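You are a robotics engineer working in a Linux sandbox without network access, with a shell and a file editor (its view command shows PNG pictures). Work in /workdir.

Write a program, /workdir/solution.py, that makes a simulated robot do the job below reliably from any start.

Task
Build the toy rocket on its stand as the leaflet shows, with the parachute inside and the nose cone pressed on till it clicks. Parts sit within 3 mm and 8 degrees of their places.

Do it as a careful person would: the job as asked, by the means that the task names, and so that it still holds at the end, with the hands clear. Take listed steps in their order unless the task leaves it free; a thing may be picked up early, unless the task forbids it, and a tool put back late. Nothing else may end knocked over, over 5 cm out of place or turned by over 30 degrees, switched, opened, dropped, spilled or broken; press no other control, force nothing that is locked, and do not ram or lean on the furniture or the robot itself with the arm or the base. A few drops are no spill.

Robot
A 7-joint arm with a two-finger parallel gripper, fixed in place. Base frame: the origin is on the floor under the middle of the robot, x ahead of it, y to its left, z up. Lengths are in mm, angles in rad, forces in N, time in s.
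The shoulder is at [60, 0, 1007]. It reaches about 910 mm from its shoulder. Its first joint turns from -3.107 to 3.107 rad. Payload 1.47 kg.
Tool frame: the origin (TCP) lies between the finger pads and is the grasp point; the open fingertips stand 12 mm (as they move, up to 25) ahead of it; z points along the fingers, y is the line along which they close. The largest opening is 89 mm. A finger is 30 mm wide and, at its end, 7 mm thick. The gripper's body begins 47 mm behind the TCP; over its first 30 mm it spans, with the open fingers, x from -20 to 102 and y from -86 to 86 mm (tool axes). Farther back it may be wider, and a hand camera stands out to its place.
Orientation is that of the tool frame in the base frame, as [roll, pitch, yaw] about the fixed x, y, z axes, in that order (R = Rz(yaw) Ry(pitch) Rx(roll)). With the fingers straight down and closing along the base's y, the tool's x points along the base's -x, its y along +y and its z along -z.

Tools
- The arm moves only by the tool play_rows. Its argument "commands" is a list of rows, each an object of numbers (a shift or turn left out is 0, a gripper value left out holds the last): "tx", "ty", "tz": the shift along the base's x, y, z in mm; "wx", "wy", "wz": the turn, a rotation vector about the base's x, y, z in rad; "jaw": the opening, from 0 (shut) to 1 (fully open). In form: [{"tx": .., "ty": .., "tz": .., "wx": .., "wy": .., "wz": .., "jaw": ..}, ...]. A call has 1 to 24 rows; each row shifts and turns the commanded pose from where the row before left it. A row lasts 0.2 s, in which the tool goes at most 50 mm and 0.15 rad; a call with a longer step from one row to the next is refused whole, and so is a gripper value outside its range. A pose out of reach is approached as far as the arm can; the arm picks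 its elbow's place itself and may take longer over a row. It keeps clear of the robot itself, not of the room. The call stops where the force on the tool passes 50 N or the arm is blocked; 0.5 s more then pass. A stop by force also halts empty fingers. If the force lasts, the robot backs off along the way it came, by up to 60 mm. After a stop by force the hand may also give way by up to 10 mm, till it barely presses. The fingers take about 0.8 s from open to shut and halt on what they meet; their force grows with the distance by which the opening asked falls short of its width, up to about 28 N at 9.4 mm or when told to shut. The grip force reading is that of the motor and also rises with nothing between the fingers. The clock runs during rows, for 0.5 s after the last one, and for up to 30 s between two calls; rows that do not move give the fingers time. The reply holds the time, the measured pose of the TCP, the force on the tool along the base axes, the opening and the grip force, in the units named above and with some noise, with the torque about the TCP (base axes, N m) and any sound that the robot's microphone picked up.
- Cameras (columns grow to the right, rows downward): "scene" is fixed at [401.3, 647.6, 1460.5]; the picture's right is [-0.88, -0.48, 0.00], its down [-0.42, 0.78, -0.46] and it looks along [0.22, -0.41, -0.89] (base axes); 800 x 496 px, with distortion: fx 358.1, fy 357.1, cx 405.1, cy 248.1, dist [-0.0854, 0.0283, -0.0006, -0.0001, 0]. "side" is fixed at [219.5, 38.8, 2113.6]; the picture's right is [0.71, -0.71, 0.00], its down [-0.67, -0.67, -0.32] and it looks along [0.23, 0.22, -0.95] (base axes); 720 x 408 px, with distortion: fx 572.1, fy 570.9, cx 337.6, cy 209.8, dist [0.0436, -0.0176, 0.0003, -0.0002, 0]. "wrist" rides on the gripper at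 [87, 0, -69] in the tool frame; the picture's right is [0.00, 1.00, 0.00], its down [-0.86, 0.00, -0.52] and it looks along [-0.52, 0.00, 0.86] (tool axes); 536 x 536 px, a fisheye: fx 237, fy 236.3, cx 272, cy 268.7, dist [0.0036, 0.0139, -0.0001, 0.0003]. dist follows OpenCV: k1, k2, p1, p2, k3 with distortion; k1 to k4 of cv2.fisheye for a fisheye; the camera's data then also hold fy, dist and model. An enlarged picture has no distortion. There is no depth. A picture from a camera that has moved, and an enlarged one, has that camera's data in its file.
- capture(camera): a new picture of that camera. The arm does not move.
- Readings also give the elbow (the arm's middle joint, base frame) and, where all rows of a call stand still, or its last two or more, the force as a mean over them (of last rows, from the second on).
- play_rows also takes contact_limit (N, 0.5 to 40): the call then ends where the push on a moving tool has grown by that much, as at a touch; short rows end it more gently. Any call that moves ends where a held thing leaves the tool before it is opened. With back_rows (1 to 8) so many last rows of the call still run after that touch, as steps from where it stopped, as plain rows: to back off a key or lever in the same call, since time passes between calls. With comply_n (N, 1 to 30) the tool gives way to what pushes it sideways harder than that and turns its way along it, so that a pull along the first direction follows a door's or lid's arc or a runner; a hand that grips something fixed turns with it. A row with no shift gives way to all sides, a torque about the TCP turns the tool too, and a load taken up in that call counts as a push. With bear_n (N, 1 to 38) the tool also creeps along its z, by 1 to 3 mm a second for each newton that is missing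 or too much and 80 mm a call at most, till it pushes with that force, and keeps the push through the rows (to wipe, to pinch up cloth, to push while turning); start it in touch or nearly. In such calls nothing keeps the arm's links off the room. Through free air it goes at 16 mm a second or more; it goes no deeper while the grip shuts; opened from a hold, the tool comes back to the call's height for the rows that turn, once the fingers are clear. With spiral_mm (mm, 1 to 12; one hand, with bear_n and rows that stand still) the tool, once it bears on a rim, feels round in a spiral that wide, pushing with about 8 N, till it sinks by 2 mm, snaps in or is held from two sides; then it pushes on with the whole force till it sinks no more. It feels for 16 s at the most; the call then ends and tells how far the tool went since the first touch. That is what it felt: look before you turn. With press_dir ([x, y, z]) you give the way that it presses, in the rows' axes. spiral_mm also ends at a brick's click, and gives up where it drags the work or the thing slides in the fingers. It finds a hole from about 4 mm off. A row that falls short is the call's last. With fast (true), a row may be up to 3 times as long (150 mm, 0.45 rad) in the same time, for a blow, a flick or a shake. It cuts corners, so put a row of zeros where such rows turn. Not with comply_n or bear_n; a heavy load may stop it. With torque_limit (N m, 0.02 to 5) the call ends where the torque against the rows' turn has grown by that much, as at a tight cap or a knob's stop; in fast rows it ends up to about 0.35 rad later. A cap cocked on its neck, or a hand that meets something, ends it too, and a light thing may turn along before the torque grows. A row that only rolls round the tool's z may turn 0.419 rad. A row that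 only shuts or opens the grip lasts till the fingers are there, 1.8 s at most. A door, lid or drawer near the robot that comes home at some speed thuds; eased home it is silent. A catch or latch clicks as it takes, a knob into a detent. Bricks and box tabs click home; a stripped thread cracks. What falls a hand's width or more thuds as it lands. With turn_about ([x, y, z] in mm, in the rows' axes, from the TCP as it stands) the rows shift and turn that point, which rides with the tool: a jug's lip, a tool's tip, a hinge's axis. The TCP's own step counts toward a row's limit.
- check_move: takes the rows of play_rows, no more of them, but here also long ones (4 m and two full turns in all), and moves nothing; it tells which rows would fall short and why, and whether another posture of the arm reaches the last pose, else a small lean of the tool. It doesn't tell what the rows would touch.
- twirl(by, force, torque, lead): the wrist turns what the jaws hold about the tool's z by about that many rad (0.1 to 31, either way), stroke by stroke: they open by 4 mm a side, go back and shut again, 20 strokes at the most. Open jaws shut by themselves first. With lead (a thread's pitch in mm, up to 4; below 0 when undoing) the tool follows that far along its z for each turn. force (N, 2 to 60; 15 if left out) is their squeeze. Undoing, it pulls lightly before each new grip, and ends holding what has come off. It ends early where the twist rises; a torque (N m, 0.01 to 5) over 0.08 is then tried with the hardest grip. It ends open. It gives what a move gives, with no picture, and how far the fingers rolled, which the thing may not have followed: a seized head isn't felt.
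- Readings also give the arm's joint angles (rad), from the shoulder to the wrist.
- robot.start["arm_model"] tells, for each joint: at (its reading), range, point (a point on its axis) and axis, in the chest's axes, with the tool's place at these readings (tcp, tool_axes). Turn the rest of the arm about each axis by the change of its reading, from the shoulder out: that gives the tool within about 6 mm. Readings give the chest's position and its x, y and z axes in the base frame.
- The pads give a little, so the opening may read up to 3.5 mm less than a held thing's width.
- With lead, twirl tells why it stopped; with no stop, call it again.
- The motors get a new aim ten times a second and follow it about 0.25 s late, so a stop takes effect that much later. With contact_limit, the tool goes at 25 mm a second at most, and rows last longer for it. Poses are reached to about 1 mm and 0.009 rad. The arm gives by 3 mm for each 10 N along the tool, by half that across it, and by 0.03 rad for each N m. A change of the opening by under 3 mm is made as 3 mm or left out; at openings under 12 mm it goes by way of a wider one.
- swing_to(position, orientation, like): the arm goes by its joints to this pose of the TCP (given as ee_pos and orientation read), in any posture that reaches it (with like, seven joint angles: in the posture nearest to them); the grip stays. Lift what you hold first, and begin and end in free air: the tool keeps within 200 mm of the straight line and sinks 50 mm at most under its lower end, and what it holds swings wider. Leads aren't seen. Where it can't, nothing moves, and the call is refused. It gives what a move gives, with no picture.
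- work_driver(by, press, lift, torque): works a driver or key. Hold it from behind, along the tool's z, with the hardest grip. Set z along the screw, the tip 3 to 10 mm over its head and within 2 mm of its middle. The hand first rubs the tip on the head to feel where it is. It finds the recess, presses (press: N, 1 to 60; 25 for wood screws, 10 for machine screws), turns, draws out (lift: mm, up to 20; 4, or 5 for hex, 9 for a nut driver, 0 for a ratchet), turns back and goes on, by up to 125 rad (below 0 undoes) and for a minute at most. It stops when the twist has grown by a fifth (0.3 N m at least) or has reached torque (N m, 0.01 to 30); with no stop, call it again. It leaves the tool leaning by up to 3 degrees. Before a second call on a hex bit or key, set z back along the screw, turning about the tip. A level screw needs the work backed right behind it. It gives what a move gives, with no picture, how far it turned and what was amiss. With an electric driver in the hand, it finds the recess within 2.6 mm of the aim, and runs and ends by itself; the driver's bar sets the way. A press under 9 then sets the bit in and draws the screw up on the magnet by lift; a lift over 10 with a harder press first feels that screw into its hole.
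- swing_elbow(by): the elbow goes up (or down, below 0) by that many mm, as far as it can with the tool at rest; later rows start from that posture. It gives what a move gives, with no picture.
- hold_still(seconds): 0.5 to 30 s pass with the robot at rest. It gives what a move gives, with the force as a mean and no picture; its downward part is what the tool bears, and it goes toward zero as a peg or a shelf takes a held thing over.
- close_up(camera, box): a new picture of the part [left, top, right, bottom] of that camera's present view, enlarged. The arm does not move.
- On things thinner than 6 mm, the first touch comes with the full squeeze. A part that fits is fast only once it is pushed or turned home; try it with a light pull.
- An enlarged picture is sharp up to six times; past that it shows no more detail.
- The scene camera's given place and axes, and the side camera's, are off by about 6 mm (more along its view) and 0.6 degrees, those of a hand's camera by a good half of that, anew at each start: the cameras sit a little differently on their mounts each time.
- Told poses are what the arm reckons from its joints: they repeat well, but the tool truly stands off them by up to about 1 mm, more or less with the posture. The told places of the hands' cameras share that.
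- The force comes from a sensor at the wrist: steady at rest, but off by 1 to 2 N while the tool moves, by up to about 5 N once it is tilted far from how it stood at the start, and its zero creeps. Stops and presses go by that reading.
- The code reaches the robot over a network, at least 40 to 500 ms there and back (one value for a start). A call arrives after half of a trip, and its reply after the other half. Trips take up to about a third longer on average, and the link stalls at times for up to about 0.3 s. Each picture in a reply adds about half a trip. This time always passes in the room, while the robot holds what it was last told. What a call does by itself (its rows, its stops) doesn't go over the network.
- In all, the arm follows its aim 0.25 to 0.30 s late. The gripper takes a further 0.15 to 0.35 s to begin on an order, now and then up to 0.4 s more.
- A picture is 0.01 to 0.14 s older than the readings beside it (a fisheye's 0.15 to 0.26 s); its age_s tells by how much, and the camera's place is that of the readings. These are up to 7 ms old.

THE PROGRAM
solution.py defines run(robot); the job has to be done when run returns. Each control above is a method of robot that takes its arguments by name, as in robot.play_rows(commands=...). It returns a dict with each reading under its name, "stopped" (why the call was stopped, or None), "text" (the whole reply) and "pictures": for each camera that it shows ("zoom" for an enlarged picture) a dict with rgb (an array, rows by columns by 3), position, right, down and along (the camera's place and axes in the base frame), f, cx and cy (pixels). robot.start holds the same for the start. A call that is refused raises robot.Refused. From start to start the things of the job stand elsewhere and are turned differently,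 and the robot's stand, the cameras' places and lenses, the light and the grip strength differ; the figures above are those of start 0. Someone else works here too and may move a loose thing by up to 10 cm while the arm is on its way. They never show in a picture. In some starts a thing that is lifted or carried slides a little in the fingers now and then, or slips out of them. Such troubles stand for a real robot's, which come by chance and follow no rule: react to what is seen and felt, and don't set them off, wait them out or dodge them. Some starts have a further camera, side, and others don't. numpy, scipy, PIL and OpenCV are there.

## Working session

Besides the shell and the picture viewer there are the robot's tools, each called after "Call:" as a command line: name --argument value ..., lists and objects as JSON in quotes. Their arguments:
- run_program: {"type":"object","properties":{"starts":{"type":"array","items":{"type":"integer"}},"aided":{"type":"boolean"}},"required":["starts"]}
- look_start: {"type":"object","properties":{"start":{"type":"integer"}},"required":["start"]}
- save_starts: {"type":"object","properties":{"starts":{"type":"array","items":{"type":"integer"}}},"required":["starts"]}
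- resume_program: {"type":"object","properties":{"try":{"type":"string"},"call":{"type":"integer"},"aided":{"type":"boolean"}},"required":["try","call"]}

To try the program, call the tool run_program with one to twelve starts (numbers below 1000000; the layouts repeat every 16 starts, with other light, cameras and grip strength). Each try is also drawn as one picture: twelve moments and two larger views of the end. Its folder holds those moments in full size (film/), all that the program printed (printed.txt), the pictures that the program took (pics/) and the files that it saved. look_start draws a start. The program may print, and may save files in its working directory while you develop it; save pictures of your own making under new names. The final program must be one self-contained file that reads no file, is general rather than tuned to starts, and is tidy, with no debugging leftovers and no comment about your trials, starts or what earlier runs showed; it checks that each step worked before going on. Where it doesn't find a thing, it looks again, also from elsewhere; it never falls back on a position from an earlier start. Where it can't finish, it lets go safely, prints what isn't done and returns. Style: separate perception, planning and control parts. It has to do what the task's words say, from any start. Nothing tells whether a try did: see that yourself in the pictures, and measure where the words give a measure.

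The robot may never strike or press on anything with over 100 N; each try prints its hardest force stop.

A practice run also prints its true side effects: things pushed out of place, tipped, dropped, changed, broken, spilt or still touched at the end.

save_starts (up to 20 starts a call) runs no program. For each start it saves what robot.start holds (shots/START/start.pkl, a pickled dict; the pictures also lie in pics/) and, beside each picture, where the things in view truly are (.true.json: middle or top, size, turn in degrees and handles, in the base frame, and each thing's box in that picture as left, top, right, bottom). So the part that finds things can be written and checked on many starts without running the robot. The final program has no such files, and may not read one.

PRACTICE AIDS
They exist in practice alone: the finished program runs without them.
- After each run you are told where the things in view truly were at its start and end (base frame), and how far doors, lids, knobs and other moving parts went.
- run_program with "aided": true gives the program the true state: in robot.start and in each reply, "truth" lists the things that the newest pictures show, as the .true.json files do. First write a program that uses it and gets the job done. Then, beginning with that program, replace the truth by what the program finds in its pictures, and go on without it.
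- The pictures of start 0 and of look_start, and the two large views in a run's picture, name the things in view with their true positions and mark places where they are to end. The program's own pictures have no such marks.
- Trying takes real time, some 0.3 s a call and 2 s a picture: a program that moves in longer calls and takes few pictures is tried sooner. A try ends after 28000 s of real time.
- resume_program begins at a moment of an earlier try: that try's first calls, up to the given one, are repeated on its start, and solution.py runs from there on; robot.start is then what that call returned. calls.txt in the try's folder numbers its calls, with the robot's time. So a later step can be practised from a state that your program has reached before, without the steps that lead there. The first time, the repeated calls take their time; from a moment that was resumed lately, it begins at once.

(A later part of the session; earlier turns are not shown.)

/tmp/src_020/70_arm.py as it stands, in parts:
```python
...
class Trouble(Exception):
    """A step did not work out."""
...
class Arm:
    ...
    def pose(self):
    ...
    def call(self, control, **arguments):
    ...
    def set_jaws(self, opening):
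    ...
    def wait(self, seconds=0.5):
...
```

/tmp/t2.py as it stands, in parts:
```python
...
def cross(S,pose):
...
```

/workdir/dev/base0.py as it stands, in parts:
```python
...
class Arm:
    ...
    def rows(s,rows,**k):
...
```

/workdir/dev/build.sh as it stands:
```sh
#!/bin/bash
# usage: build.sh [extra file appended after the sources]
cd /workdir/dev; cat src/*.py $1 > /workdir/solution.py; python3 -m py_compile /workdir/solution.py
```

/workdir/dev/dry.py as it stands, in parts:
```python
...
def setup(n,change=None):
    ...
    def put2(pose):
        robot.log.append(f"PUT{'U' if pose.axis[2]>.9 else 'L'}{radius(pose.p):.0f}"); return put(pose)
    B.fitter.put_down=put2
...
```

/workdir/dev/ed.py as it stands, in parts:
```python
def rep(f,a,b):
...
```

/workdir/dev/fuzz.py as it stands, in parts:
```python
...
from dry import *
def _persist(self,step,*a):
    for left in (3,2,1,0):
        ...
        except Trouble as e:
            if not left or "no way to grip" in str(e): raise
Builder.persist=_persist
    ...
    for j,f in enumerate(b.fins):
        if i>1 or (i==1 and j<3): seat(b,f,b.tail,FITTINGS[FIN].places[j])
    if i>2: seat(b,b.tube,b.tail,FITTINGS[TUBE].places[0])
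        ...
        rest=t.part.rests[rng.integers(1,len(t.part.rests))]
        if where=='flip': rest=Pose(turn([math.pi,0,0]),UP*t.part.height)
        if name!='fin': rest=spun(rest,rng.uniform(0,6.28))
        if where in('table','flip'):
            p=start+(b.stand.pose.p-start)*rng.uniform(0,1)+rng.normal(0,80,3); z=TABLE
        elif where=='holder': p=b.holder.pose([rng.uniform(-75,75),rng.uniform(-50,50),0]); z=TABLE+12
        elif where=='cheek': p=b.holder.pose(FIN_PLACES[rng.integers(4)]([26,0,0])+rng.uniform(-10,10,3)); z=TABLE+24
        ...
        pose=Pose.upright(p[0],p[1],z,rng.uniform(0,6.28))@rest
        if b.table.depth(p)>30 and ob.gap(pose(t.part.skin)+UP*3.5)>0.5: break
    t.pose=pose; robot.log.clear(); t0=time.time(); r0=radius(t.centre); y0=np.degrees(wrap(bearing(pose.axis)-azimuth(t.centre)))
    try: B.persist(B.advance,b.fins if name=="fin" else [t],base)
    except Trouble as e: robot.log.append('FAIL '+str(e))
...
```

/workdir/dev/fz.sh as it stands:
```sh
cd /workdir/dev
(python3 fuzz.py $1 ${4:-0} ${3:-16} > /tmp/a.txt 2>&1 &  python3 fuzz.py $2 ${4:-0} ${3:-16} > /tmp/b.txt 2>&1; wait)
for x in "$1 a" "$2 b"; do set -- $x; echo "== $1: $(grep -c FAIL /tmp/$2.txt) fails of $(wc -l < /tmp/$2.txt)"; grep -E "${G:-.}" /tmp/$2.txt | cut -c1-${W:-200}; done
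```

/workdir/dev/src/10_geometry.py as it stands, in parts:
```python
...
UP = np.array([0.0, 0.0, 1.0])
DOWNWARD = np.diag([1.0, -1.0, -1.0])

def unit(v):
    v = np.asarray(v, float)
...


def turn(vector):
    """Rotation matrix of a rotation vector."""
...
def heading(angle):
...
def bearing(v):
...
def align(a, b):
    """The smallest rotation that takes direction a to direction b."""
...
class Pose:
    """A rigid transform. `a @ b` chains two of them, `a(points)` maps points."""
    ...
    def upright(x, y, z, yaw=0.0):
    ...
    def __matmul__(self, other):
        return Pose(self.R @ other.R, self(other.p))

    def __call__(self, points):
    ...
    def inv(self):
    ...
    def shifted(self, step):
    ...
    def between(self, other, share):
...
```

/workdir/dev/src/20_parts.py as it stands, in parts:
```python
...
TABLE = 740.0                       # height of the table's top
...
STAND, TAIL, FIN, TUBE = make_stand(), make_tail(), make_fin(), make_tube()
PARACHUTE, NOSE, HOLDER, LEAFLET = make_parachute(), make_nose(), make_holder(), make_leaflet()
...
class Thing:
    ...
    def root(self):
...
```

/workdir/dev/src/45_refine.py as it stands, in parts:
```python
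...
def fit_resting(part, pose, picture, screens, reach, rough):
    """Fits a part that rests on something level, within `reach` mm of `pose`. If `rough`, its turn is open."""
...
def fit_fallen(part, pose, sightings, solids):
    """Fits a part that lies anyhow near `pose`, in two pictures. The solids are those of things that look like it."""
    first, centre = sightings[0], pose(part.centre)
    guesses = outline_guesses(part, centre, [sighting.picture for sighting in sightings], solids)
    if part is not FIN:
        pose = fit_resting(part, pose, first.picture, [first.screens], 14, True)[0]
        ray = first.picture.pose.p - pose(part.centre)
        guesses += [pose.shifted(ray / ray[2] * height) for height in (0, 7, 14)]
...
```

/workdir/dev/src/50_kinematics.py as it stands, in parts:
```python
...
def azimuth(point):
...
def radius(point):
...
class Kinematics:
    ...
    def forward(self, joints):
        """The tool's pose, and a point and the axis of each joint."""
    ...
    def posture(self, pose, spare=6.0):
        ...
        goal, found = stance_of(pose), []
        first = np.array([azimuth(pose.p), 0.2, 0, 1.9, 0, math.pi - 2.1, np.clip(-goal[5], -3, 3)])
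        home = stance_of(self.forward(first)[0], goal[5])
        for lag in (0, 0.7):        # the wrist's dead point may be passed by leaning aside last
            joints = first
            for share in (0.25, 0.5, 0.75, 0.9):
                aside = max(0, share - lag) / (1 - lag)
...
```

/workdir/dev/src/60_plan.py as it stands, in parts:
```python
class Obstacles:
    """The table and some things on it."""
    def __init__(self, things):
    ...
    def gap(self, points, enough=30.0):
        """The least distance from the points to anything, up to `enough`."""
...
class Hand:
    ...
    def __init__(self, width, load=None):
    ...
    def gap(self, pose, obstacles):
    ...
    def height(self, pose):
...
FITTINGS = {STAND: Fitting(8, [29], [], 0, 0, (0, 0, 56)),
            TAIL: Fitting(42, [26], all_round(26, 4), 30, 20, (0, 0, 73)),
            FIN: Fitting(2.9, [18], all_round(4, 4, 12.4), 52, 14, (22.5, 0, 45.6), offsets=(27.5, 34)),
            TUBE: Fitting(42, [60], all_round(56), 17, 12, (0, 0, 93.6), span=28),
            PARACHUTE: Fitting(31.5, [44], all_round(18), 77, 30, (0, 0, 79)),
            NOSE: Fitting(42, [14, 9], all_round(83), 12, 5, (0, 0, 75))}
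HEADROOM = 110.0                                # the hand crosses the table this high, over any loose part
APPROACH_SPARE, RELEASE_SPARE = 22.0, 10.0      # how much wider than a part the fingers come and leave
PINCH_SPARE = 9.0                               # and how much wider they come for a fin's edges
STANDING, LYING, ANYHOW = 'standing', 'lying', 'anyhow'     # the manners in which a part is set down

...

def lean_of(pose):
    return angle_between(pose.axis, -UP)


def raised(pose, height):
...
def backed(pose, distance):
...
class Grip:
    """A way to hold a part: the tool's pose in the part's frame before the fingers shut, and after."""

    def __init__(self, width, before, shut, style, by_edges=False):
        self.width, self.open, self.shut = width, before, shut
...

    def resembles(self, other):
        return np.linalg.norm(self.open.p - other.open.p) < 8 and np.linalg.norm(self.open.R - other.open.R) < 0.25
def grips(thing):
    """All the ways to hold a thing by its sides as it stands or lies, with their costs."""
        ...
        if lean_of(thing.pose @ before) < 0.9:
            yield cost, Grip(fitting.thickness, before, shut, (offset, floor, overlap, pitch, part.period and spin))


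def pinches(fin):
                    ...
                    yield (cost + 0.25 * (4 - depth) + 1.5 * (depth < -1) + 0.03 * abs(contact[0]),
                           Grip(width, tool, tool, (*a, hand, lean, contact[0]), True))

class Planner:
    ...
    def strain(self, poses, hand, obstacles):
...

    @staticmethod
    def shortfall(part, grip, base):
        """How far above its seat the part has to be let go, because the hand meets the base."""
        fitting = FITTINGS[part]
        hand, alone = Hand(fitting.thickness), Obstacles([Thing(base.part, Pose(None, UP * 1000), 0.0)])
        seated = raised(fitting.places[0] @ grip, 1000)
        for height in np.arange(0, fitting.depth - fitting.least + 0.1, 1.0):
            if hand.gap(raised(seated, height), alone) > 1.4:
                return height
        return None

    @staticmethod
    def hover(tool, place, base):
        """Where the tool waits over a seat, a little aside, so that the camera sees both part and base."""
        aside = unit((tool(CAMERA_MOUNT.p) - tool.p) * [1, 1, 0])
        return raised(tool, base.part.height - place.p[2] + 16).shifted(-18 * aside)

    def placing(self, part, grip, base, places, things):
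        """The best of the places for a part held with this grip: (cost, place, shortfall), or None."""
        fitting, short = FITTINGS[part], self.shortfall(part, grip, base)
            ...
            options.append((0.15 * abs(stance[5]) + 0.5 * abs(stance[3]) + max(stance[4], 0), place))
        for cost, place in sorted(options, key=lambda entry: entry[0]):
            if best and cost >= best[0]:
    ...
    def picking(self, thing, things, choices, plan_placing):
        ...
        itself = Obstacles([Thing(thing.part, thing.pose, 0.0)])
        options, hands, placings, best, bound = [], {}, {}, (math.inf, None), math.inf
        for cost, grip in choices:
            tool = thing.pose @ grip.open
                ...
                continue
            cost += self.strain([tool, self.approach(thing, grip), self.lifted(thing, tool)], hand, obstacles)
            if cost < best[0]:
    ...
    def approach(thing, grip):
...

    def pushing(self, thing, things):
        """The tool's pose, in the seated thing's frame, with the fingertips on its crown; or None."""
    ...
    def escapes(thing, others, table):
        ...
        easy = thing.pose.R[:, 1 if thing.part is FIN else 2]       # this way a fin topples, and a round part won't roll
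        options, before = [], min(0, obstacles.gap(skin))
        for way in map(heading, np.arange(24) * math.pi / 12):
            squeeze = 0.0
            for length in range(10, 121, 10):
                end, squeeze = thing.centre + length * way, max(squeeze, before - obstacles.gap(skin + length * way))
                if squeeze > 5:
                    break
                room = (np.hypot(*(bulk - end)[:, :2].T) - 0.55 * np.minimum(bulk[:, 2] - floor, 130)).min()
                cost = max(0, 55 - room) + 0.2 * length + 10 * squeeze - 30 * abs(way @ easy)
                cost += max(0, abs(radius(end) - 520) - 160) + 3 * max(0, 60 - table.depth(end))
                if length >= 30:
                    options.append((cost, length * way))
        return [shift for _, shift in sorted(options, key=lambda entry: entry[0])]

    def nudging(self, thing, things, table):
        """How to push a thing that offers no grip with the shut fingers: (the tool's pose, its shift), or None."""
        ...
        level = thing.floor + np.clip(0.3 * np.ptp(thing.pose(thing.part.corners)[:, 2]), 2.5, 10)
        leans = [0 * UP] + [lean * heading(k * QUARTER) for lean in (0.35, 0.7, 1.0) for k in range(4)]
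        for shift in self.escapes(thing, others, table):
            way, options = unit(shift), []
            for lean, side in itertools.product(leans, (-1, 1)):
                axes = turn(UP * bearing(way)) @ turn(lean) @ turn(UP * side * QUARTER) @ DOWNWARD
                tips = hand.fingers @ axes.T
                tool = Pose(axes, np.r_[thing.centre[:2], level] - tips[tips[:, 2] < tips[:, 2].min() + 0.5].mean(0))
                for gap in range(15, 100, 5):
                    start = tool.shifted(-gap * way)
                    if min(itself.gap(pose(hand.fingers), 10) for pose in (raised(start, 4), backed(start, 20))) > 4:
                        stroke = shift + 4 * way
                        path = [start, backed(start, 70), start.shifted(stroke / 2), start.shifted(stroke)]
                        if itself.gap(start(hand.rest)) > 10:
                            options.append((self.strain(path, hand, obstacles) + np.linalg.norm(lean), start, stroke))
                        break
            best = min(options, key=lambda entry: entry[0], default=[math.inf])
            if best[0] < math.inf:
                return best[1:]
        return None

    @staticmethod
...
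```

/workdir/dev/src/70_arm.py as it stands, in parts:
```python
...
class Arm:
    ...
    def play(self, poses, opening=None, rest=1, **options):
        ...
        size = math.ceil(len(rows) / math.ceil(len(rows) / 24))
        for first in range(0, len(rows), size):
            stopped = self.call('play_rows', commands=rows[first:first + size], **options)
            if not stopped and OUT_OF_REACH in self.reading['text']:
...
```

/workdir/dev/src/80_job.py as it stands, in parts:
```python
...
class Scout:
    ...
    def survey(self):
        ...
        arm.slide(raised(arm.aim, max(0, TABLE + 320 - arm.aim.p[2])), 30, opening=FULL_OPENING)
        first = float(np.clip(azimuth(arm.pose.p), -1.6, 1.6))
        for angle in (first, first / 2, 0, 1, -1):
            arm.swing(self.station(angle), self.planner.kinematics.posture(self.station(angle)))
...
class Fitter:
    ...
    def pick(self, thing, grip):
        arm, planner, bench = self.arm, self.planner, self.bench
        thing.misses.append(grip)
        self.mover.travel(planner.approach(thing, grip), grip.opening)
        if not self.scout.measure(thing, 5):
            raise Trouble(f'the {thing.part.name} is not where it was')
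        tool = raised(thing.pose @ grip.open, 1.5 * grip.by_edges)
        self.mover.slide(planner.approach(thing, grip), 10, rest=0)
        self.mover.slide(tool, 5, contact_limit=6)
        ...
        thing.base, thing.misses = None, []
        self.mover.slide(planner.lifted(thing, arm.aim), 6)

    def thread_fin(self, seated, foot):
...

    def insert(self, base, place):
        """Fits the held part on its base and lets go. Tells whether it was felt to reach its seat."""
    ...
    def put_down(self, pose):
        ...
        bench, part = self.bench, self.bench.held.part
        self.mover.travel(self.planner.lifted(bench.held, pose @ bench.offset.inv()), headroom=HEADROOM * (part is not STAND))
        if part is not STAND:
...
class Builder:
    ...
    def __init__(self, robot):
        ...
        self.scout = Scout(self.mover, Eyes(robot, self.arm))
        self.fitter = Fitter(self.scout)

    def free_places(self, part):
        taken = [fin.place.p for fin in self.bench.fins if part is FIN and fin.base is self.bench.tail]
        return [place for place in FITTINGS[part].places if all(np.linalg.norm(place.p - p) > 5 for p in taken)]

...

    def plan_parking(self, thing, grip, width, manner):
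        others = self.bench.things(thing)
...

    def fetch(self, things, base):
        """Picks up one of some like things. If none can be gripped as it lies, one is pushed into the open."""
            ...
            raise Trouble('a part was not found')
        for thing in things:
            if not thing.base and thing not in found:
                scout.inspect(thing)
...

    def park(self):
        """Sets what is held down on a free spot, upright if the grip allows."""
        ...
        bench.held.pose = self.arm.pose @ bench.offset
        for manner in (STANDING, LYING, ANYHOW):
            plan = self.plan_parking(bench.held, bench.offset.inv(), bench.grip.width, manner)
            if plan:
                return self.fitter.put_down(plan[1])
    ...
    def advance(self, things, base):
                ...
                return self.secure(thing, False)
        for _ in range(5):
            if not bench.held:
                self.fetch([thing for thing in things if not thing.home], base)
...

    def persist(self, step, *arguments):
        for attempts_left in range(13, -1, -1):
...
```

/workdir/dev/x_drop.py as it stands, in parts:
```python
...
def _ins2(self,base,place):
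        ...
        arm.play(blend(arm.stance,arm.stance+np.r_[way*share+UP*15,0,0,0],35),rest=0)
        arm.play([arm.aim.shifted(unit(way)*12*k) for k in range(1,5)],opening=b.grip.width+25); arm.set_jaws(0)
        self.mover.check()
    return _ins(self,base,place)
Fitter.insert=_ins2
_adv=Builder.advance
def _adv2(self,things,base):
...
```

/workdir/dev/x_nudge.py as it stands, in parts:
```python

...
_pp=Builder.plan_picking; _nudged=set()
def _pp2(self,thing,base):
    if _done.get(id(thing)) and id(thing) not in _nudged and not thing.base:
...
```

View /workdir/view/m.png

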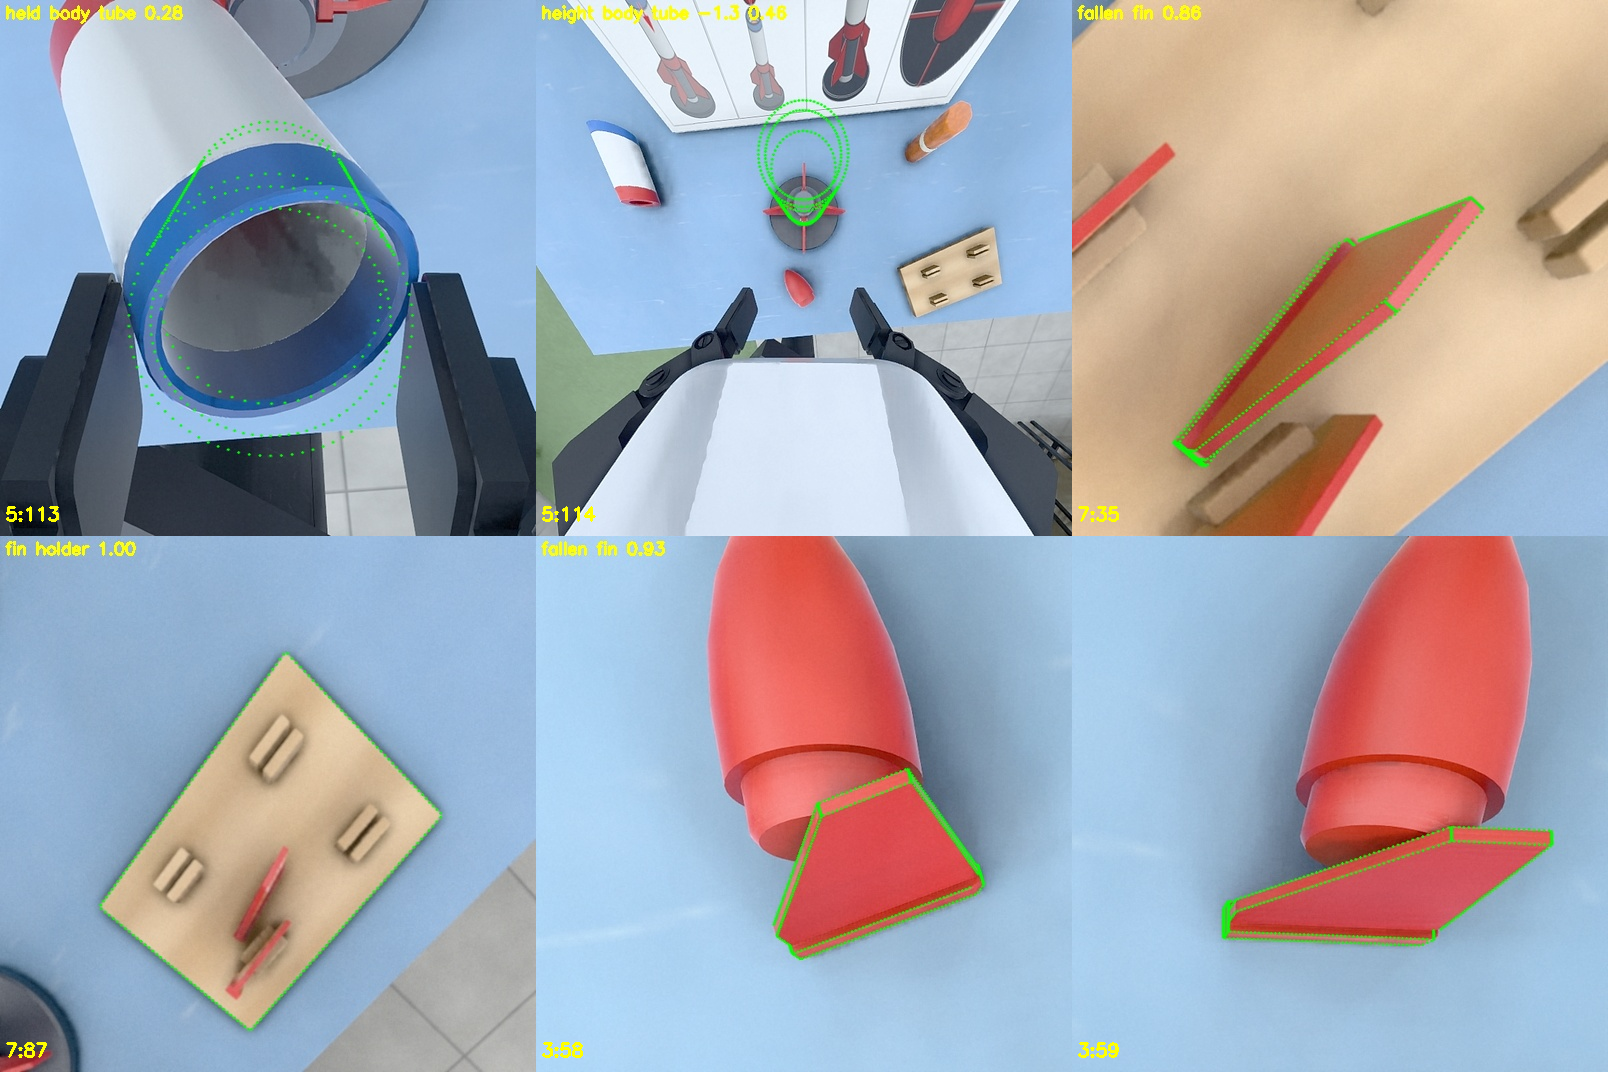

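```bash
cd /workdir/dev && python3 - <<'E'
from ed import *
P='60_plan.py'; J='80_job.py'
rep('10_geometry.py','''        return Pose(self.R @ other.R, self(other.p))
''','''        R = self.R @ other.R
        return Pose(1.5 * R - 0.5 * R @ R.T @ R, self(other.p))       # keeps rounding errors from growing
''')
between(P,'APPROACH_SPARE, RELEASE_SPARE','STANDING, LYING','''WIDE_SPARE, NARROW_SPARE = 22.0, 9.5            # how much wider than a part the fingers come, and in tight places
RELEASE_SPARE = 10.0                            # how much wider they leave it
''')
rep(P,'''

def lean_of(pose):''','''FIN_NIPS = [(43, 6), (43, 16), (34, 24), (25, 32), (16, 40), (30, 4), (16, 4)]      # spots on the rim of its plate


def lean_of(pose):''')
between(P,'    def __init__(self, width, before, shut, style','    def resembles','''    def __init__(self, width, spare, before, shut, style, by_edges=False):
        self.width, self.opening, self.open, self.shut = width, width + spare, before, shut
        self.style = style              # grips of one style differ only by a turn that the part does not show
        self.by_edges = by_edges

''')
rep(P,'''            yield cost, Grip(fitting.thickness, before, shut, (offset, floor, overlap, pitch, part.period and spin))
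''','''            style = offset, floor, overlap, pitch, part.period and spin
            yield cost, Grip(fitting.thickness, WIDE_SPARE, before, shut, style)
            yield cost + 1, Grip(fitting.thickness, NARROW_SPARE, before, shut, style)


def nips(fin):
    """The ways to take a fin by just a bit of its plate, clear of the bar, with their costs."""
    width = FITTINGS[FIN].thickness
    bar, tip = np.array([(x, 0, z) for x in (0, 5.5) for z in range(0, 53, 4)]), fingertip(width)
    for (x, z), spin, pitch, aside in itertools.product(FIN_NIPS, (0, math.pi), np.radians(range(0, 360, 15)), (0, -9, 9)):
        tool = Pose(turn(UP * spin) @ turn([0, pitch, 0]) @ DOWNWARD, (x, 0, z)) @ Pose(None, (aside, 0, 4 - tip))
        across, _, along = tool.inv()(bar).T
        if lean_of(fin.pose @ tool) < 0.9 and not ((np.abs(across) < 16.3) & (along < tip)).any():
            yield 2 + 0.03 * abs(aside), Grip(width, NARROW_SPARE, tool, tool, (x, z, spin, pitch, aside))
''')
rep(P,"Grip(width, tool, tool, (*a, hand, lean, contact[0]), True))","Grip(width, NARROW_SPARE, tool, tool, (*a, hand, lean, contact[0]), True))")
rep(P,'''        options, hands, placings, best, bound = [], {}, {}, (math.inf, None), math.inf
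''','''        aside = self.sidestep(thing, things)
        options, hands, placings, best, bound = [], {}, {}, (math.inf, None), math.inf
''')
rep(P,"self.strain([tool, self.approach(thing, grip), self.lifted(thing, tool)], hand, obstacles)","self.strain([tool, self.approach(thing, grip), *self.lift(thing, tool, aside)], hand, obstacles)")
between(P,'''    @staticmethod
    def lifted(''','    def pushing(','''    @staticmethod
    def sidestep(thing, things):
        """The level shift, mostly none, that takes a fallen thing out from under what hangs over it."""
        if thing.base:
            return 0 * UP
        skin, obstacles = thing.pose(thing.part.skin), Obstacles([other for other in things if other is not thing])

        def merit(shift):
            path = [shift / 2 + 6 * UP] + [shift + height * UP for height in range(6, 50, 6)]
            return min(obstacles.gap(skin + step, 0) for step in path) - 0.04 * np.linalg.norm(shift)
        return max([0 * UP] + [length * heading(k * math.pi / 6) for length in (25, 50) for k in range(12)], key=merit)

    @staticmethod
    def lift(thing, tool, aside):
        """The tool's poses as it takes a thing off its support; a fin leaves its holder along the pads."""
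        rise = LIFTS.get(thing.part, 20) * (UP - (UP @ tool.R[:, 1]) * tool.R[:, 1])
        return [tool.shifted(step) for step in [5 * UP, 5 * UP + aside] * bool(aside.any()) + [aside + rise]]

''')
rep(P,"HEADROOM = 110.0 ","LIFTS = {FIN: 30, STAND: 8}\nHEADROOM = 110.0 ")
between(P,'        options, before = [], min(0','    def nudging(','''        options, before = [], min(0, obstacles.gap(skin))
        for way in map(heading, np.arange(24) * math.pi / 12):
            squeeze, shifts = 0.0, []
            for length in range(10, 121, 10):
                end, squeeze = thing.centre + length * way, max(squeeze, before - obstacles.gap(skin + length * way))
                if squeeze > 5:
                    break
                room = (np.hypot(*(bulk - end)[:, :2].T) - 0.55 * np.minimum(bulk[:, 2] - floor, 130)).min()
                cost = max(0, 55 - room) + 0.25 * length + 10 * squeeze - 30 * abs(way @ easy)
                cost += max(0, abs(radius(end) - 520) - 160) + 3 * max(0, 60 - table.depth(end))
                shifts += [(cost, length * way)] * (length >= 30)
            options += shifts[:1] + sorted(shifts[1:], key=first)[:1]
        return [shift for _, shift in sorted(options, key=first)]

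''')
between(P,'        leans = [0 * UP]','''    @staticmethod
    def sites(''','''        leans = [0 * UP] + [lean * heading(k * QUARTER) for lean in (0.35, 0.7, 1.0) for k in range(4)]
        for shift in self.escapes(thing, others, table):
            way, options = unit(shift), []
            for lean, quarters, aside in itertools.product(leans, range(4), (0, -1, 1)):
                axes = turn(UP * bearing(way)) @ turn(lean) @ turn(UP * quarters * QUARTER) @ DOWNWARD
                tips = hand.fingers @ axes.T
                tool = Pose(axes, np.r_[thing.centre[:2], level] - tips[tips[:, 2] < tips[:, 2].min() + 0.5].mean(0))
                tool = tool.shifted(np.cross(UP, way) * aside * (11 if quarters % 2 else 4))
                starts = (tool.shifted(-gap * way) for gap in range(15, 100, 5))
                start = next((pose for pose in starts if itself.gap(raised(pose, 4)(hand.fingers), 10) > 4), None)
                if start and min(itself.gap(backed(start, 20)(hand.fingers)), itself.gap(start(hand.rest)) - 6) > 4:
                    path = [start.shifted(share * (shift + 4 * way)) for share in (1, 0.67, 0.33, 0)] + [backed(start, 70)]
                    cost = np.linalg.norm(lean) + 0.5 * abs(aside) + 0.5 * (quarters % 2 == 0)
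                    options.append((cost + self.strain(path, hand, obstacles), start, shift + 4 * way))
            best = min(options, key=first, default=[math.inf])
            if best[0] < math.inf:
                return best[1:]
        return None

''')
# one helper for the many sorts by cost
import glob,re
for f in glob.glob('src/*.py'):
    s=open(f).read(); s=s.replace('key=lambda entry: entry[0]','key=first'); open(f,'w').write(s)
rep('10_geometry.py','def unit(v):','def first(entry):\n    return entry[0]\n\n\ndef unit(v):')
rep(J,'''        first = float(np.clip(azimuth(arm.pose.p), -1.6, 1.6))
        for angle in (first, first / 2, 0, 1, -1):''','''        ahead = float(np.clip(azimuth(arm.pose.p), -1.6, 1.6))
        for angle in (ahead, ahead / 2, 0, 1, -1):''')
rep('45_refine.py','''    first, centre = sightings[0], pose(part.centre)''','''    picture, centre = sightings[0].picture, pose(part.centre)''')
rep('45_refine.py','''fit_resting(part, pose, first.picture, [first.screens], 14, True)[0]
        ray = first.picture.pose.p''','''fit_resting(part, pose, picture, [sightings[0].screens], 14, True)[0]
        ray = picture.pose.p''')
rep('50_kinematics.py','''        first = np.array([azimuth''','''        seed = np.array([azimuth''')
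rep('50_kinematics.py','self.forward(first)[0]','self.forward(seed)[0]')
rep('50_kinematics.py','joints = first\n','joints = seed\n')
rep('70_arm.py','''        for first in range(0, len(rows), size):
            stopped = self.call('play_rows', commands=rows[first:first + size], **options)''','''        for k in range(0, len(rows), size):
            stopped = self.call('play_rows', commands=rows[k:k + size], **options)''')
rep(J,'''        self.mover.slide(planner.lifted(thing, arm.aim), 6)
''','''        for pose in planner.lift(thing, arm.aim, aside):
            self.mover.slide(pose, 6)
''')
rep(J,'''        tool = raised(thing.pose @ grip.open, 1.5 * grip.by_edges)
''','''        tool = raised(thing.pose @ grip.open, 1.5 * grip.by_edges)
''')
rep(J,'''        thing.misses.append(grip)
''','''        thing.misses.append(grip)
        aside = planner.sidestep(thing, bench.things())
''')
rep(J,'''        self.mover.travel(self.planner.lifted(bench.held, pose @ bench.offset.inv()), headroom=HEADROOM * (part is not STAND))''',
'''        self.mover.travel(raised(pose @ bench.offset.inv(), LIFTS.get(part, 20)), headroom=HEADROOM * (part is not STAND))''')
between(J,'    def plan_parking(','    def fetch(','''    def plan_parking(self, thing):
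        """A function that plans how to set the thing down, given a grip, its width and a manner."""
        others = self.bench.things(thing)
        sites = self.planner.sites(thing.centre, others, self.bench.table, 160)
        return lambda grip, width, manner: self.planner.parking(thing.part, grip, width, manner, sites, others)

    def plan_picking(self, thing, base=None):
        """A grip that suits the thing's place on the base or, failing that, one by which it can be stood up
        on the table, or at least be laid down more handily. None if there is no such grip."""
        things, choices = self.bench.things(), list(grips(thing))
        grip = base and self.planner.picking(thing, things, choices, lambda grip: self.plan_placing(thing, grip.shut, base))
        if grip:
            return grip
        if thing.part is FIN:
            choices += list(nips(thing)) + ([] if thing.base else list(pinches(thing)))
        parking = self.plan_parking(thing)
        for manner in (STANDING, LYING, ANYHOW):
            grip = grip or self.planner.picking(thing, things, choices, lambda grip: parking(grip.shut, grip.width, manner))
        return grip

''')
between(J,'''        for thing in things:
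            plan = not thing.base and self.planner.nudging''','    def park(','''        self.make_room(things)
        raise Trouble(f'the {things[0].part.name} could not be gripped where it was')

    def make_room(self, things):
        """Pushes one of the things into the open or, failing that, sets aside a loose part that is next to it."""
        bench = self.bench
        for thing in things:
            plan = not thing.base and self.planner.nudging(thing, bench.things(), bench.table)
            if plan:
                return self.fitter.nudge(thing, *plan)
        loose = [(np.linalg.norm(other.centre - things[0].centre), other)
                 for other in bench.things(bench.leaflet, bench.holder, bench.stand, *things) if not other.base]
        for distance, other in sorted(loose, key=first):
            grip = distance < 150 and self.plan_picking(other)
            if grip:
                self.fitter.pick(other, grip)
                return self.park()

''')
rep(J,'''        for manner in (STANDING, LYING, ANYHOW):
            plan = self.plan_parking(bench.held, bench.offset.inv(), bench.grip.width, manner)
''','''        parking = self.plan_parking(bench.held)
        for manner in (STANDING, LYING, ANYHOW):
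            plan = parking(bench.offset.inv(), bench.grip.width, manner)
''')
rep(J,'''        for _ in range(5):
            if not bench.held:''','''        if bench.held not in things:
            self.park()
        for _ in range(5):
            if not bench.held:''')
between(J,'    def persist(',None,'''    def complete(self, things, base):
        """Gets all the things home on the base. Several are looked over once more, since one may have upset another."""
        while not all(thing.home for thing in things):
            self.advance(things, base)
        if len(things) > 1:
            self.scout.look_at(base.centre)
            for thing in things:
                self.secure(thing, True)

    def persist(self, attempts, step, *arguments):
        for attempts_left in reversed(range(attempts)):
            try:
                return step(*arguments)
            except Trouble as trouble:
                if not attempts_left:
                    raise
                print('Trying again:', trouble)
                if not self.bench.held:
                    self.arm.slide(backed(self.arm.aim, 30), 10, contact_limit=10)

    def build(self):
        self.persist(4, self.scout.survey)
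        for things, base in self.steps:
            self.persist(10 + 5 * len(things), self.complete, things, base)

    def withdraw(self):
        """Sets down what the fingers still hold, and takes the hand clear."""
        try:
            self.persist(5, self.park)
        finally:
            if self.bench.held:
                self.fitter.release()
        self.persist(3, self.mover.travel, self.scout.station(azimuth(self.arm.pose.p)), FULL_OPENING)

    def unfinished(self):
        return [thing.part.name for things, _ in self.steps for thing in things if not thing.home]


def run(robot):
    builder = Builder(robot)
    for stage in (builder.build, builder.withdraw):
        try:
            stage()
        except Exception as error:
            print('Giving up:', error if isinstance(error, Trouble) else repr(error))
    missing = builder.unfinished()
    print('Not fitted: ' + ', '.join(missing) if missing else 'The rocket is built.')
''')
rep(J,'''        self.fitter = Fitter(self.scout)
''','''        self.fitter = Fitter(self.scout)
        bench = self.bench
        self.steps = [([bench.tail], bench.stand), (bench.fins, bench.tail), ([bench.tube], bench.tail),
                      ([bench.parachute], bench.tube), ([bench.nose], bench.tube)]
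''')
rep(J,'''    def insert(self, base, place):''','''    def release(self):
        """The last resort: lowers what is held till it rests on something, and lets go of it there."""
        arm = self.arm
        arm.slide(raised(arm.aim, -self.mover.hand().height(arm.aim)), 5, contact_limit=3)
        self.let_go(arm.pose @ self.bench.offset)

    def insert(self, base, place):''')
s=open('x_dbg.py').read()
s+='''
_rb=Builder.build
def _rb2(self):
    try: return _rb(self)
    except Trouble: raise
    except Exception: _print(_tb.format_exc()); raise
Builder.build=_rb2
'''
open('x_dbg.py','w').write(s)
s=open('x_nudge.py').read().replace('def _pp2(self,thing,base):','def _pp2(self,thing,base=None):'); open('x_nudge.py','w').write(s)
s=open('x_drop.py').read()
s=s.replace("opening=b.grip.width+25); arm.set_jaws(0)\n        self.mover.check()","opening=b.grip.width+25); arm.wait(0.5)\n        b.held,t.pose=None,arm.pose@b.offset; b.lose(t); raise Trouble(f'the {t.part.name} was DROPPED')")
s=s[:s.index('_adv=Builder.advance')]+'''_cp=Builder.complete
def _cp2(self,things,base):
    if _STOP_AFTER=='fin' and things[0].part not in (TAIL,FIN): return
    return _cp(self,things,base)
Builder.complete=_cp2
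'''
open('x_drop.py','w').write(s)
s=open('fuzz.py').read().replace("def _persist(self,step,*a):","def _persist(self,n,step,*a):").replace("B.persist(B.advance","B.persist(4,B.advance").replace(''' or "no way to grip" in str(e)''','')
s=s.replace("        if where=='flip':","        if where.endswith('+'):\n            up=[(1,0,0),(-0.649,0,-0.761),(0,0,1)][rng.integers(3)]; R=Pose(align(np.array(up,float),UP)); rest=R.shifted(-R(FIN.centre)*[1,1,0]-UP*R(FIN.corners)[:,2].min())\n        if where=='flip':")
s=s.replace("where in('table','flip')","where in('table','flip','table+')").replace("where=='holder'","where in('holder','holder+')")
s=s.replace("        if i>1 or (i==1 and j<3): seat","        if i>1 or (i==1 and j<(k%4 if where=='holder+' else 3)): seat")
s=s.replace("ob.gap(pose(t.part.skin)+UP*3.5)>0.5","ob.gap(pose(t.part.corners if name=='fin' else t.part.skin)+UP*3.5)>0.5 and ob.gap(pose(t.part.skin)+UP*12)>-2")
s=s.replace('B.persist(4,B.advance,','B.persist(4,B.complete,')
open('fuzz.py','w').write(s)
E
grep -n "APPROACH_SPARE\|PINCH_SPARE\|lifted(" src/*.py; grep -n "\bfirst\b" src/*.py | grep -v "key=first" | cut -c1-140; bash build.sh x_none.py; python3 -m pyflakes ../solution.py 2>/dev/null; time bash dryall.sh 2>&1 | cut -c1-220
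```

```text
src/10_geometry.py:9:def first(entry):
src/30_camera.py:153:    """The poses, each shifted by up to `reach` mm along the directions to fit best; the best first."""
src/40_survey.py:118:        """Likely poses of the part with their scores, the best first."""
src/45_refine.py:137:    doubt = 0.4 if part is FIN and offset.R[0, 0] > 0 else 0.15        # seen tip first, a fin tells little
src/60_plan.py:44:        self.depth = depth              # how far it slides from the first touch to its seat
src/60_plan.py:66:# A cost, two opposite points on a fin's edges, and leans of the tool. The first lets the fin be stood up.
src/60_plan.py:319:        """The level shifts by which a thing can slide to where there is more room, the best first."""
src/60_plan.py:364:        """Free spots where the hand can work all round, with `run` mm of free way toward the robot; the best first."""
0 stan 24/24 PUTU620 tail 0/0 finb 0/0 finb 0/0 finb 0/0 finb 6/6 body 0/0 para 0/0 nose 21/78 | 163 calls 15s
1 tail 0/0 finb 0/0 finb 0/0 finb 0/0 finb 0/0 body 0/0 para 0/0 nose 15/84 | 147 calls 21s
2 tail 6/6 finb 6/6 finb 0/0 finb 0/0 finb 0/0 body 0/0 para 0/0 nose 39/60 | 149 calls 20s
3 tail 0/0 finb 0/0 finb 0/0 finb 0/0 finb 0/0 body 0/0 para 0/0 nose 3/102 | 147 calls 14s
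4 tail 6/6 finb 6/6 finb 6/6 finb 6/6 finb 6/6 body 0/0 para 0/0 nose 21/78 | 152 calls 20s
5 tail 0/0 finb 0/0 finb 6/6 finb 0/0 finb 0/0 body 0/0 para 0/0 nose 21/78 | 145 calls 11s
6 tail 0/0 finb 6/6 finb 6/6 finb 6/6 finb 6/6 body 0/0 para 0/0 nose 15/84 | 151 calls 17s
7 tail 0/0 finb 0/0 finb 0/0 finb 0/0 finb 6/6 body 0/0 para 0/0 nose 9/90 | 148 calls 13s
8 tail 0/0 finb 0/0 finb 0/0 finb 0/0 finb 6/6 body 0/0 para 0/0 nose 21/78 | 147 calls 11s
9 tail 6/6 finb 18/18 push finb 6/6 finb 6/6 finb 0/0 body 0/0 para 6/6 nose 27/72 | 159 calls 12s
10 tail 0/0 finb 3/0 finb 2/0 finb 0/0 finb 6/6 body 0/0 para 0/0 nose 33/66 | 149 calls 18s
11 tail 0/0 finb 0/0 finb 0/0 finb 0/0 finb 6/6 body 0/0 para 6/6 nose 39/60 | 144 calls 20s
12 tail 0/0 finb 0/0 finb 0/0 finb 0/0 finb 6/6 body 0/0 para 12/12 nose 9/90 | 142 calls 16s
13 tail 0/0 finb 12/12 push finb 6/6 finb 6/6 finT 0/0 body 0/0 para 0/0 nose 3/96 | 158 calls 14s
14 tail 0/0 finb 6/6 finb 0/0 finb 0/0 finb 6/6 body 0/0 para 0/0 nose 21/78 | 151 calls 16s
15 tail 0/0 finb 18/18 push finb 6/6 finb 0/0 finb 0/0 body 0/0 para 0/0 nose 9/90 | 161 calls 11s
real	2m11.683s
user	4m7.287s
sys	0m0.237s
```

```bash
cd /workdir/dev && bash build.sh x_none.py && time G='FAIL|NUDGE|Error' W=170 timeout 560 bash fz.sh fin:holder+ fin:stand 24
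```

```text
real	9m20.003s
user	0m0.006s
sys	0m0.000s
```

```bash
cd /workdir/dev && pgrep -af fuzz.py; cut -c1-200 /tmp/a.txt; echo; cut -c1-200 /tmp/b.txt
```

```text
0 r680 y-11 finb 0/0 finb 0/0 finb 0/0 finb 10/150 PUTL489 finE48 39/124 PUTL500 finE48 58/32 PUTU482 finb 6/6 | 13s
1 r550 y-25 finb 0/0 NUDGE104/20 finb 0/0 finE48 58/32 PUTU630 finb 0/0 | 18s
2 r643 y-172 finb 0/0 finb 36/54 PUTU583 finb 0/0 | 8s
3 r513 y14 finb 36/54 PUTU495 finb 0/0 | 9s
4 r663 y45 finb 6/6 finb 0/0 finb 0/0 finb 0/0 | 6s
5 r548 y-2 finb 0/0 finb 6/6 finb 6/6 | 10s
6 r641 y129 finb 6/6 finT 10/150 PUTL598 finT 23/150 PUTL598 finT 23/150 PUTL598 finT 23/150 PUTL598 finT 23/150 PUTL598 finT 23/150 PUTL598 finT 23/150 PUTL598 finT 23/150 PUTL598 finT 23/150 PUTL598
7 r622 y4 finb 0/0 | 0s
8 r650 y113 finb 0/0 finT 0/0 push finb 0/0 finb 36/54 PUTU478 finb 0/0 | 9s
9 r705 y-5 finb 6/6 finb 6/6 finb 12/12 push | 11s
10 r727 y-30 finb 0/0 finb 12/12 push | 2s
11 r579 y-175 finb 36/54 PUTU626 finb 0/0 | 7s
12 r522 y-73 finb 0/0 finb 0/0 finb 36/54 PUTU611 finb 0/0 finb 6/6 | 20s
13 r749 y-9 finb 6/6 finb 6/6 NUDGE34/57 NUDGE34/20 FAIL the fin could not be gripped where it was | 64s
14 r684 y-120 finb 0/0 finT 5/135 PUTL503 finT 27/150 PUTL494 finE48 39/124 PUTL528 finE48 58/32 PUTU502 finb 0/0 | 13s
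15 r678 y119 finT 5/135 PUTL471 finT 27/150 PUTL456 finT 23/150 PUTL456 finT 23/150 PUTL456 finT 23/150 PUTL456 finT 23/150 PUTL456 finT 23/150 PUTL456 finT 23/150 PUTL456 finT 23/150 PUTL456 finT 23/
16 r615 y60 finb 0/0 finb 0/0 finT 0/90 PUTL456 finb 0/0 finb 42/54 PUTU482 finb 6/6 | 24s
17 r531 y-20 finb 6/6 finb 0/0 finb 0/0 | 3s
18 r663 y-22 finb 0/0 finb 0/0 | 1s

0 r578 y57 finE48 3/90 PUTL529 finE48 58/32 PUTU504 finb 0/0 | 12s
1 r453 y26 finE51 3/90 PUTL503 finE48 58/32 PUTU472 finb 0/0 | 8s
2 r508 y-98 finE44 3/90 PUTL493 finE48 58/32 PUTU475 finb 0/0 | 10s
3 r631 y-146 finE51 3/90 PUTL520 finE48 58/32 PUTU506 finb 0/0 | 14s
4 r344 y-23 finE51 3/90 PUTL499 finE48 58/32 PUTU456 finb 0/0 | 11s
5 r582 y-75 finE44 3/90 PUTL492 finE48 58/32 PUTU461 finb 0/0 | 10s
6 r574 y131 finE48 23/113 PUTL490 finE48 58/32 PUTU470 finb 0/0 | 10s
7 r552 y-108 finE48 3/90 PUTL498 finE48 58/32 PUTU467 finb 0/0 | 10s
8 r623 y-105 finE51 3/90 PUTL485 finE48 58/32 PUTU479 finb 0/0 | 10s
9 r593 y-21 finE51 3/90 PUTL497 finE48 58/32 PUTU454 finb 0/0 | 12s
10 r586 y-86 finE44 3/90 PUTL529 finE48 58/32 PUTU483 finb 0/0 | 10s
11 r377 y62 finE51 3/90 PUTL499 finE48 58/32 PUTU468 finb 0/0 | 7s
12 r535 y-121 NUDGE54/40 NUDGE34/20 NUDGE84/57 finE48 58/32 PUTU608 finb 0/0 | 39s
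13 r600 y-33 finE51 8/90 PUTL483 finE48 58/32 PUTU466 finb 0/0 | 12s
14 r661 y-22 finE51 3/90 PUTL528 finE48 58/32 PUTU503 finb 0/0 | 11s
15 r425 y-16 finE51 3/90 PUTL495 finE48 58/32 PUTU464 finb 0/0 | 8s
16 r598 y-118 finE51 3/90 PUTL529 finE48 58/32 PUTU504 finb 0/0 | 12s
17 r528 y93 finE51 3/90 PUTL503 finE48 58/32 PUTU472 finb 0/0 | 12s
18 r453 y-161 NUDGE94/0 finE48 58/32 PUTU475 REACH finb 0/0 | 22s
19 r612 y-42 finE51 3/90 PUTL499 finE48 58/32 PUTU480 finb 0/0 | 10s
20 r428 y123 finE48 3/90 PUTL499 finE48 58/32 PUTU479 finb 0/0 | 12s
21 r483 y80 finE51 8/90 PUTL479 finE48 58/32 PUTU461 finb 0/0 | 13s
22 r495 y2 finE48 3/90 PUTL481 finE48 58/32 PUTU475 finb 0/0 | 10s
23 r511 y-28 finE48 3/90 PUTL498 finE48 58/32 PUTU467 finb 0/0 | 8s
```

```bash
cd /workdir/dev && python3 - <<'E'
s=open('dry.py').read()
s=s.replace("""; return put(pose)""","""; t=b.held; put(pose)
        if t.part is FIN and 0.2<abs(pose.R[2,1])<0.9: t.pose=Pose.upright(*t.centre[:2],TABLE,2.0)@FIN.rests[1]; robot.log.append('topple')""")
open('dry.py','w').write(s)
E
timeout -s INT 100 python3 fuzz.py fin:holder+ 19 1 2>&1 | tail -12 | cut -c1-200; timeout 100 python3 fuzz.py fin:holder+ 6 1 | cut -c1-200
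```

```text
19 r545 y5 finT 0/90 PUTL468 topple finE48 58/32 PUTU506 finb 0/0 | 22s
6 r641 y129 finb 6/6 finT 10/150 PUTL598 topple finE48 58/32 PUTU582 finb 6/6 | 9s
```

```bash
cd /workdir/dev && python3 - <<'E'
from ed import *
J='80_job.py'
between(J,'    def secure(self','    def advance(','''    def check_home(self, thing, felt_home):
        """Looks at a part that has been fitted. Tells whether it sits fully in its place."""
        scout, thing.home = self.scout, False
        height = scout.height_over_seat(thing)
        if height is None:
            scout.look_at(thing.centre)
            height = scout.height_over_seat(thing)
        if height is None:
            thing.root.slack = 8
            if scout.measure(thing.base, 5):
                self.bench.lose(thing)
            raise Trouble(f'the {thing.part.name} is not in its place')
        if thing.part is PARACHUTE:
            thing.home = height < 14
        else:
            thing.home = height < 5 and (self.arm.clicked if thing.part is NOSE else felt_home)
        return thing.home

    def secure(self, thing, felt_home):
        """Makes sure that a part that has been fitted is home, and pushes it there if need be."""
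        if not self.check_home(thing, felt_home):
            if not self.check_home(thing, self.fitter.push_home(thing, 42 if thing.part in (NOSE, TUBE) else 25)):
                raise Trouble(f'the {thing.part.name} is not home')

''')
E
cat x_dbg.py x_drop.py > /tmp/x.py; bash build.sh /tmp/x.py; python3 dry.py 9 | cut -c1-200; cat x_drop.py
```

```text
Traceback (most recent call last):
  File "/workdir/solution.py", line 2497, in _rb2
    try: return _rb(self)
                ~~~^^^^^^
  File "/workdir/solution.py", line 2375, in build
    self.persist(4, self.scout.survey)
    ~~~~~~~~~~~~^^^^^^^^^^^^^^^^^^^^^^
  File "/workdir/solution.py", line 2366, in persist
    return step(*arguments)
  File "/workdir/dev/dry.py", line 36, in survey
    st=B.scout.stations[2]; B.arm.swing(st,robot.K.posture(st))
                            ~~~~~~~~~~~^^^^^^^^^^^^^^^^^^^^^^^^
  File "/workdir/solution.py", line 2469, in _sw2
    r=_sw(self,pose,joints)
  File "/workdir/solution.py", line 1650, in swing
    stopped = self.call('swing_to', position=pose.p.tolist(), like=joints.tolist(),
  File "/workdir/solution.py", line 2442, in _call2
    _t(f"#{_CALLS[0]} t{r['t']:.0f}",control[:9],len(rows),_r(tot),o or '',[x['jaw'] for x in rows if 'jaw' in x][:1] or '','->',_r(r['ee_pos']),'F',_r(self.force),'w',r['width'],'q',_r(r['joint angle
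                        ~^^^^^
KeyError: 't'


# ---- practice only: lets parts go in mid-air, to have fallen parts to recover
_DROPS={'fin':1,'tail section':1,'body tube':1,'parachute':1,'nose cone':1}; _STOP_AFTER=''; _done={}
_ins=Fitter.insert
def _ins2(self,base,place):
    b,arm=self.bench,self.arm; t=b.held
    if _done.get(id(t),0)<_DROPS.get(t.part.name,0):
        _done[id(t)]=_done.get(id(t),0)+1
        rng=np.random.default_rng(int(abs(arm.pose.p).sum()*10))
        arm.slide(raised(arm.aim,75+(110 if t.part in (NOSE,PARACHUTE) else 0)*rng.integers(2)),20)
        way=(base.pose.p-arm.aim.p)*[1,1,0]; share=rng.uniform(0,0.9)**1.5
        if t.part in (NOSE,PARACHUTE) and arm.aim.p[2]<TABLE+200: share=min(share,max(0,1-170/np.linalg.norm(way)))
        arm.play(blend(arm.stance,arm.stance+np.r_[way*share+UP*15,0,0,0],35),rest=0)
        arm.play([arm.aim.shifted(unit(way)*12*k) for k in range(1,5)],opening=b.grip.width+25); arm.wait(0.5)
        b.held,t.pose=None,arm.pose@b.offset; b.lose(t); raise Trouble(f'the {t.part.name} was DROPPED')
    return _ins(self,base,place)
Fitter.insert=_ins2
_cp=Builder.complete
def _cp2(self,things,base):
    if _STOP_AFTER=='fin' and things[0].part not in (TAIL,FIN): return
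    return _cp(self,things,base)
Builder.complete=_cp2Traceback (most recent call last):
  File "/workdir/dev/dry.py", line 80, in <module>
    for n in map(int,sys.argv[1:]): go(n)
                                    ~~^^^
  File "/workdir/dev/dry.py", line 78, in go
    print(n,' '.join(log),f'| {robot.n} calls {time.time()-t:.0f}s',flush=True); return B
    ~~~~~^^^^^^^^^^^^^^^^^^^^^^^^^^^^^^^^^^^^^^^^^^^^^^^^^^^^^^^^^^^^^^^^^^^^^^
TypeError: print() got an unexpected keyword argument 'flush'
```

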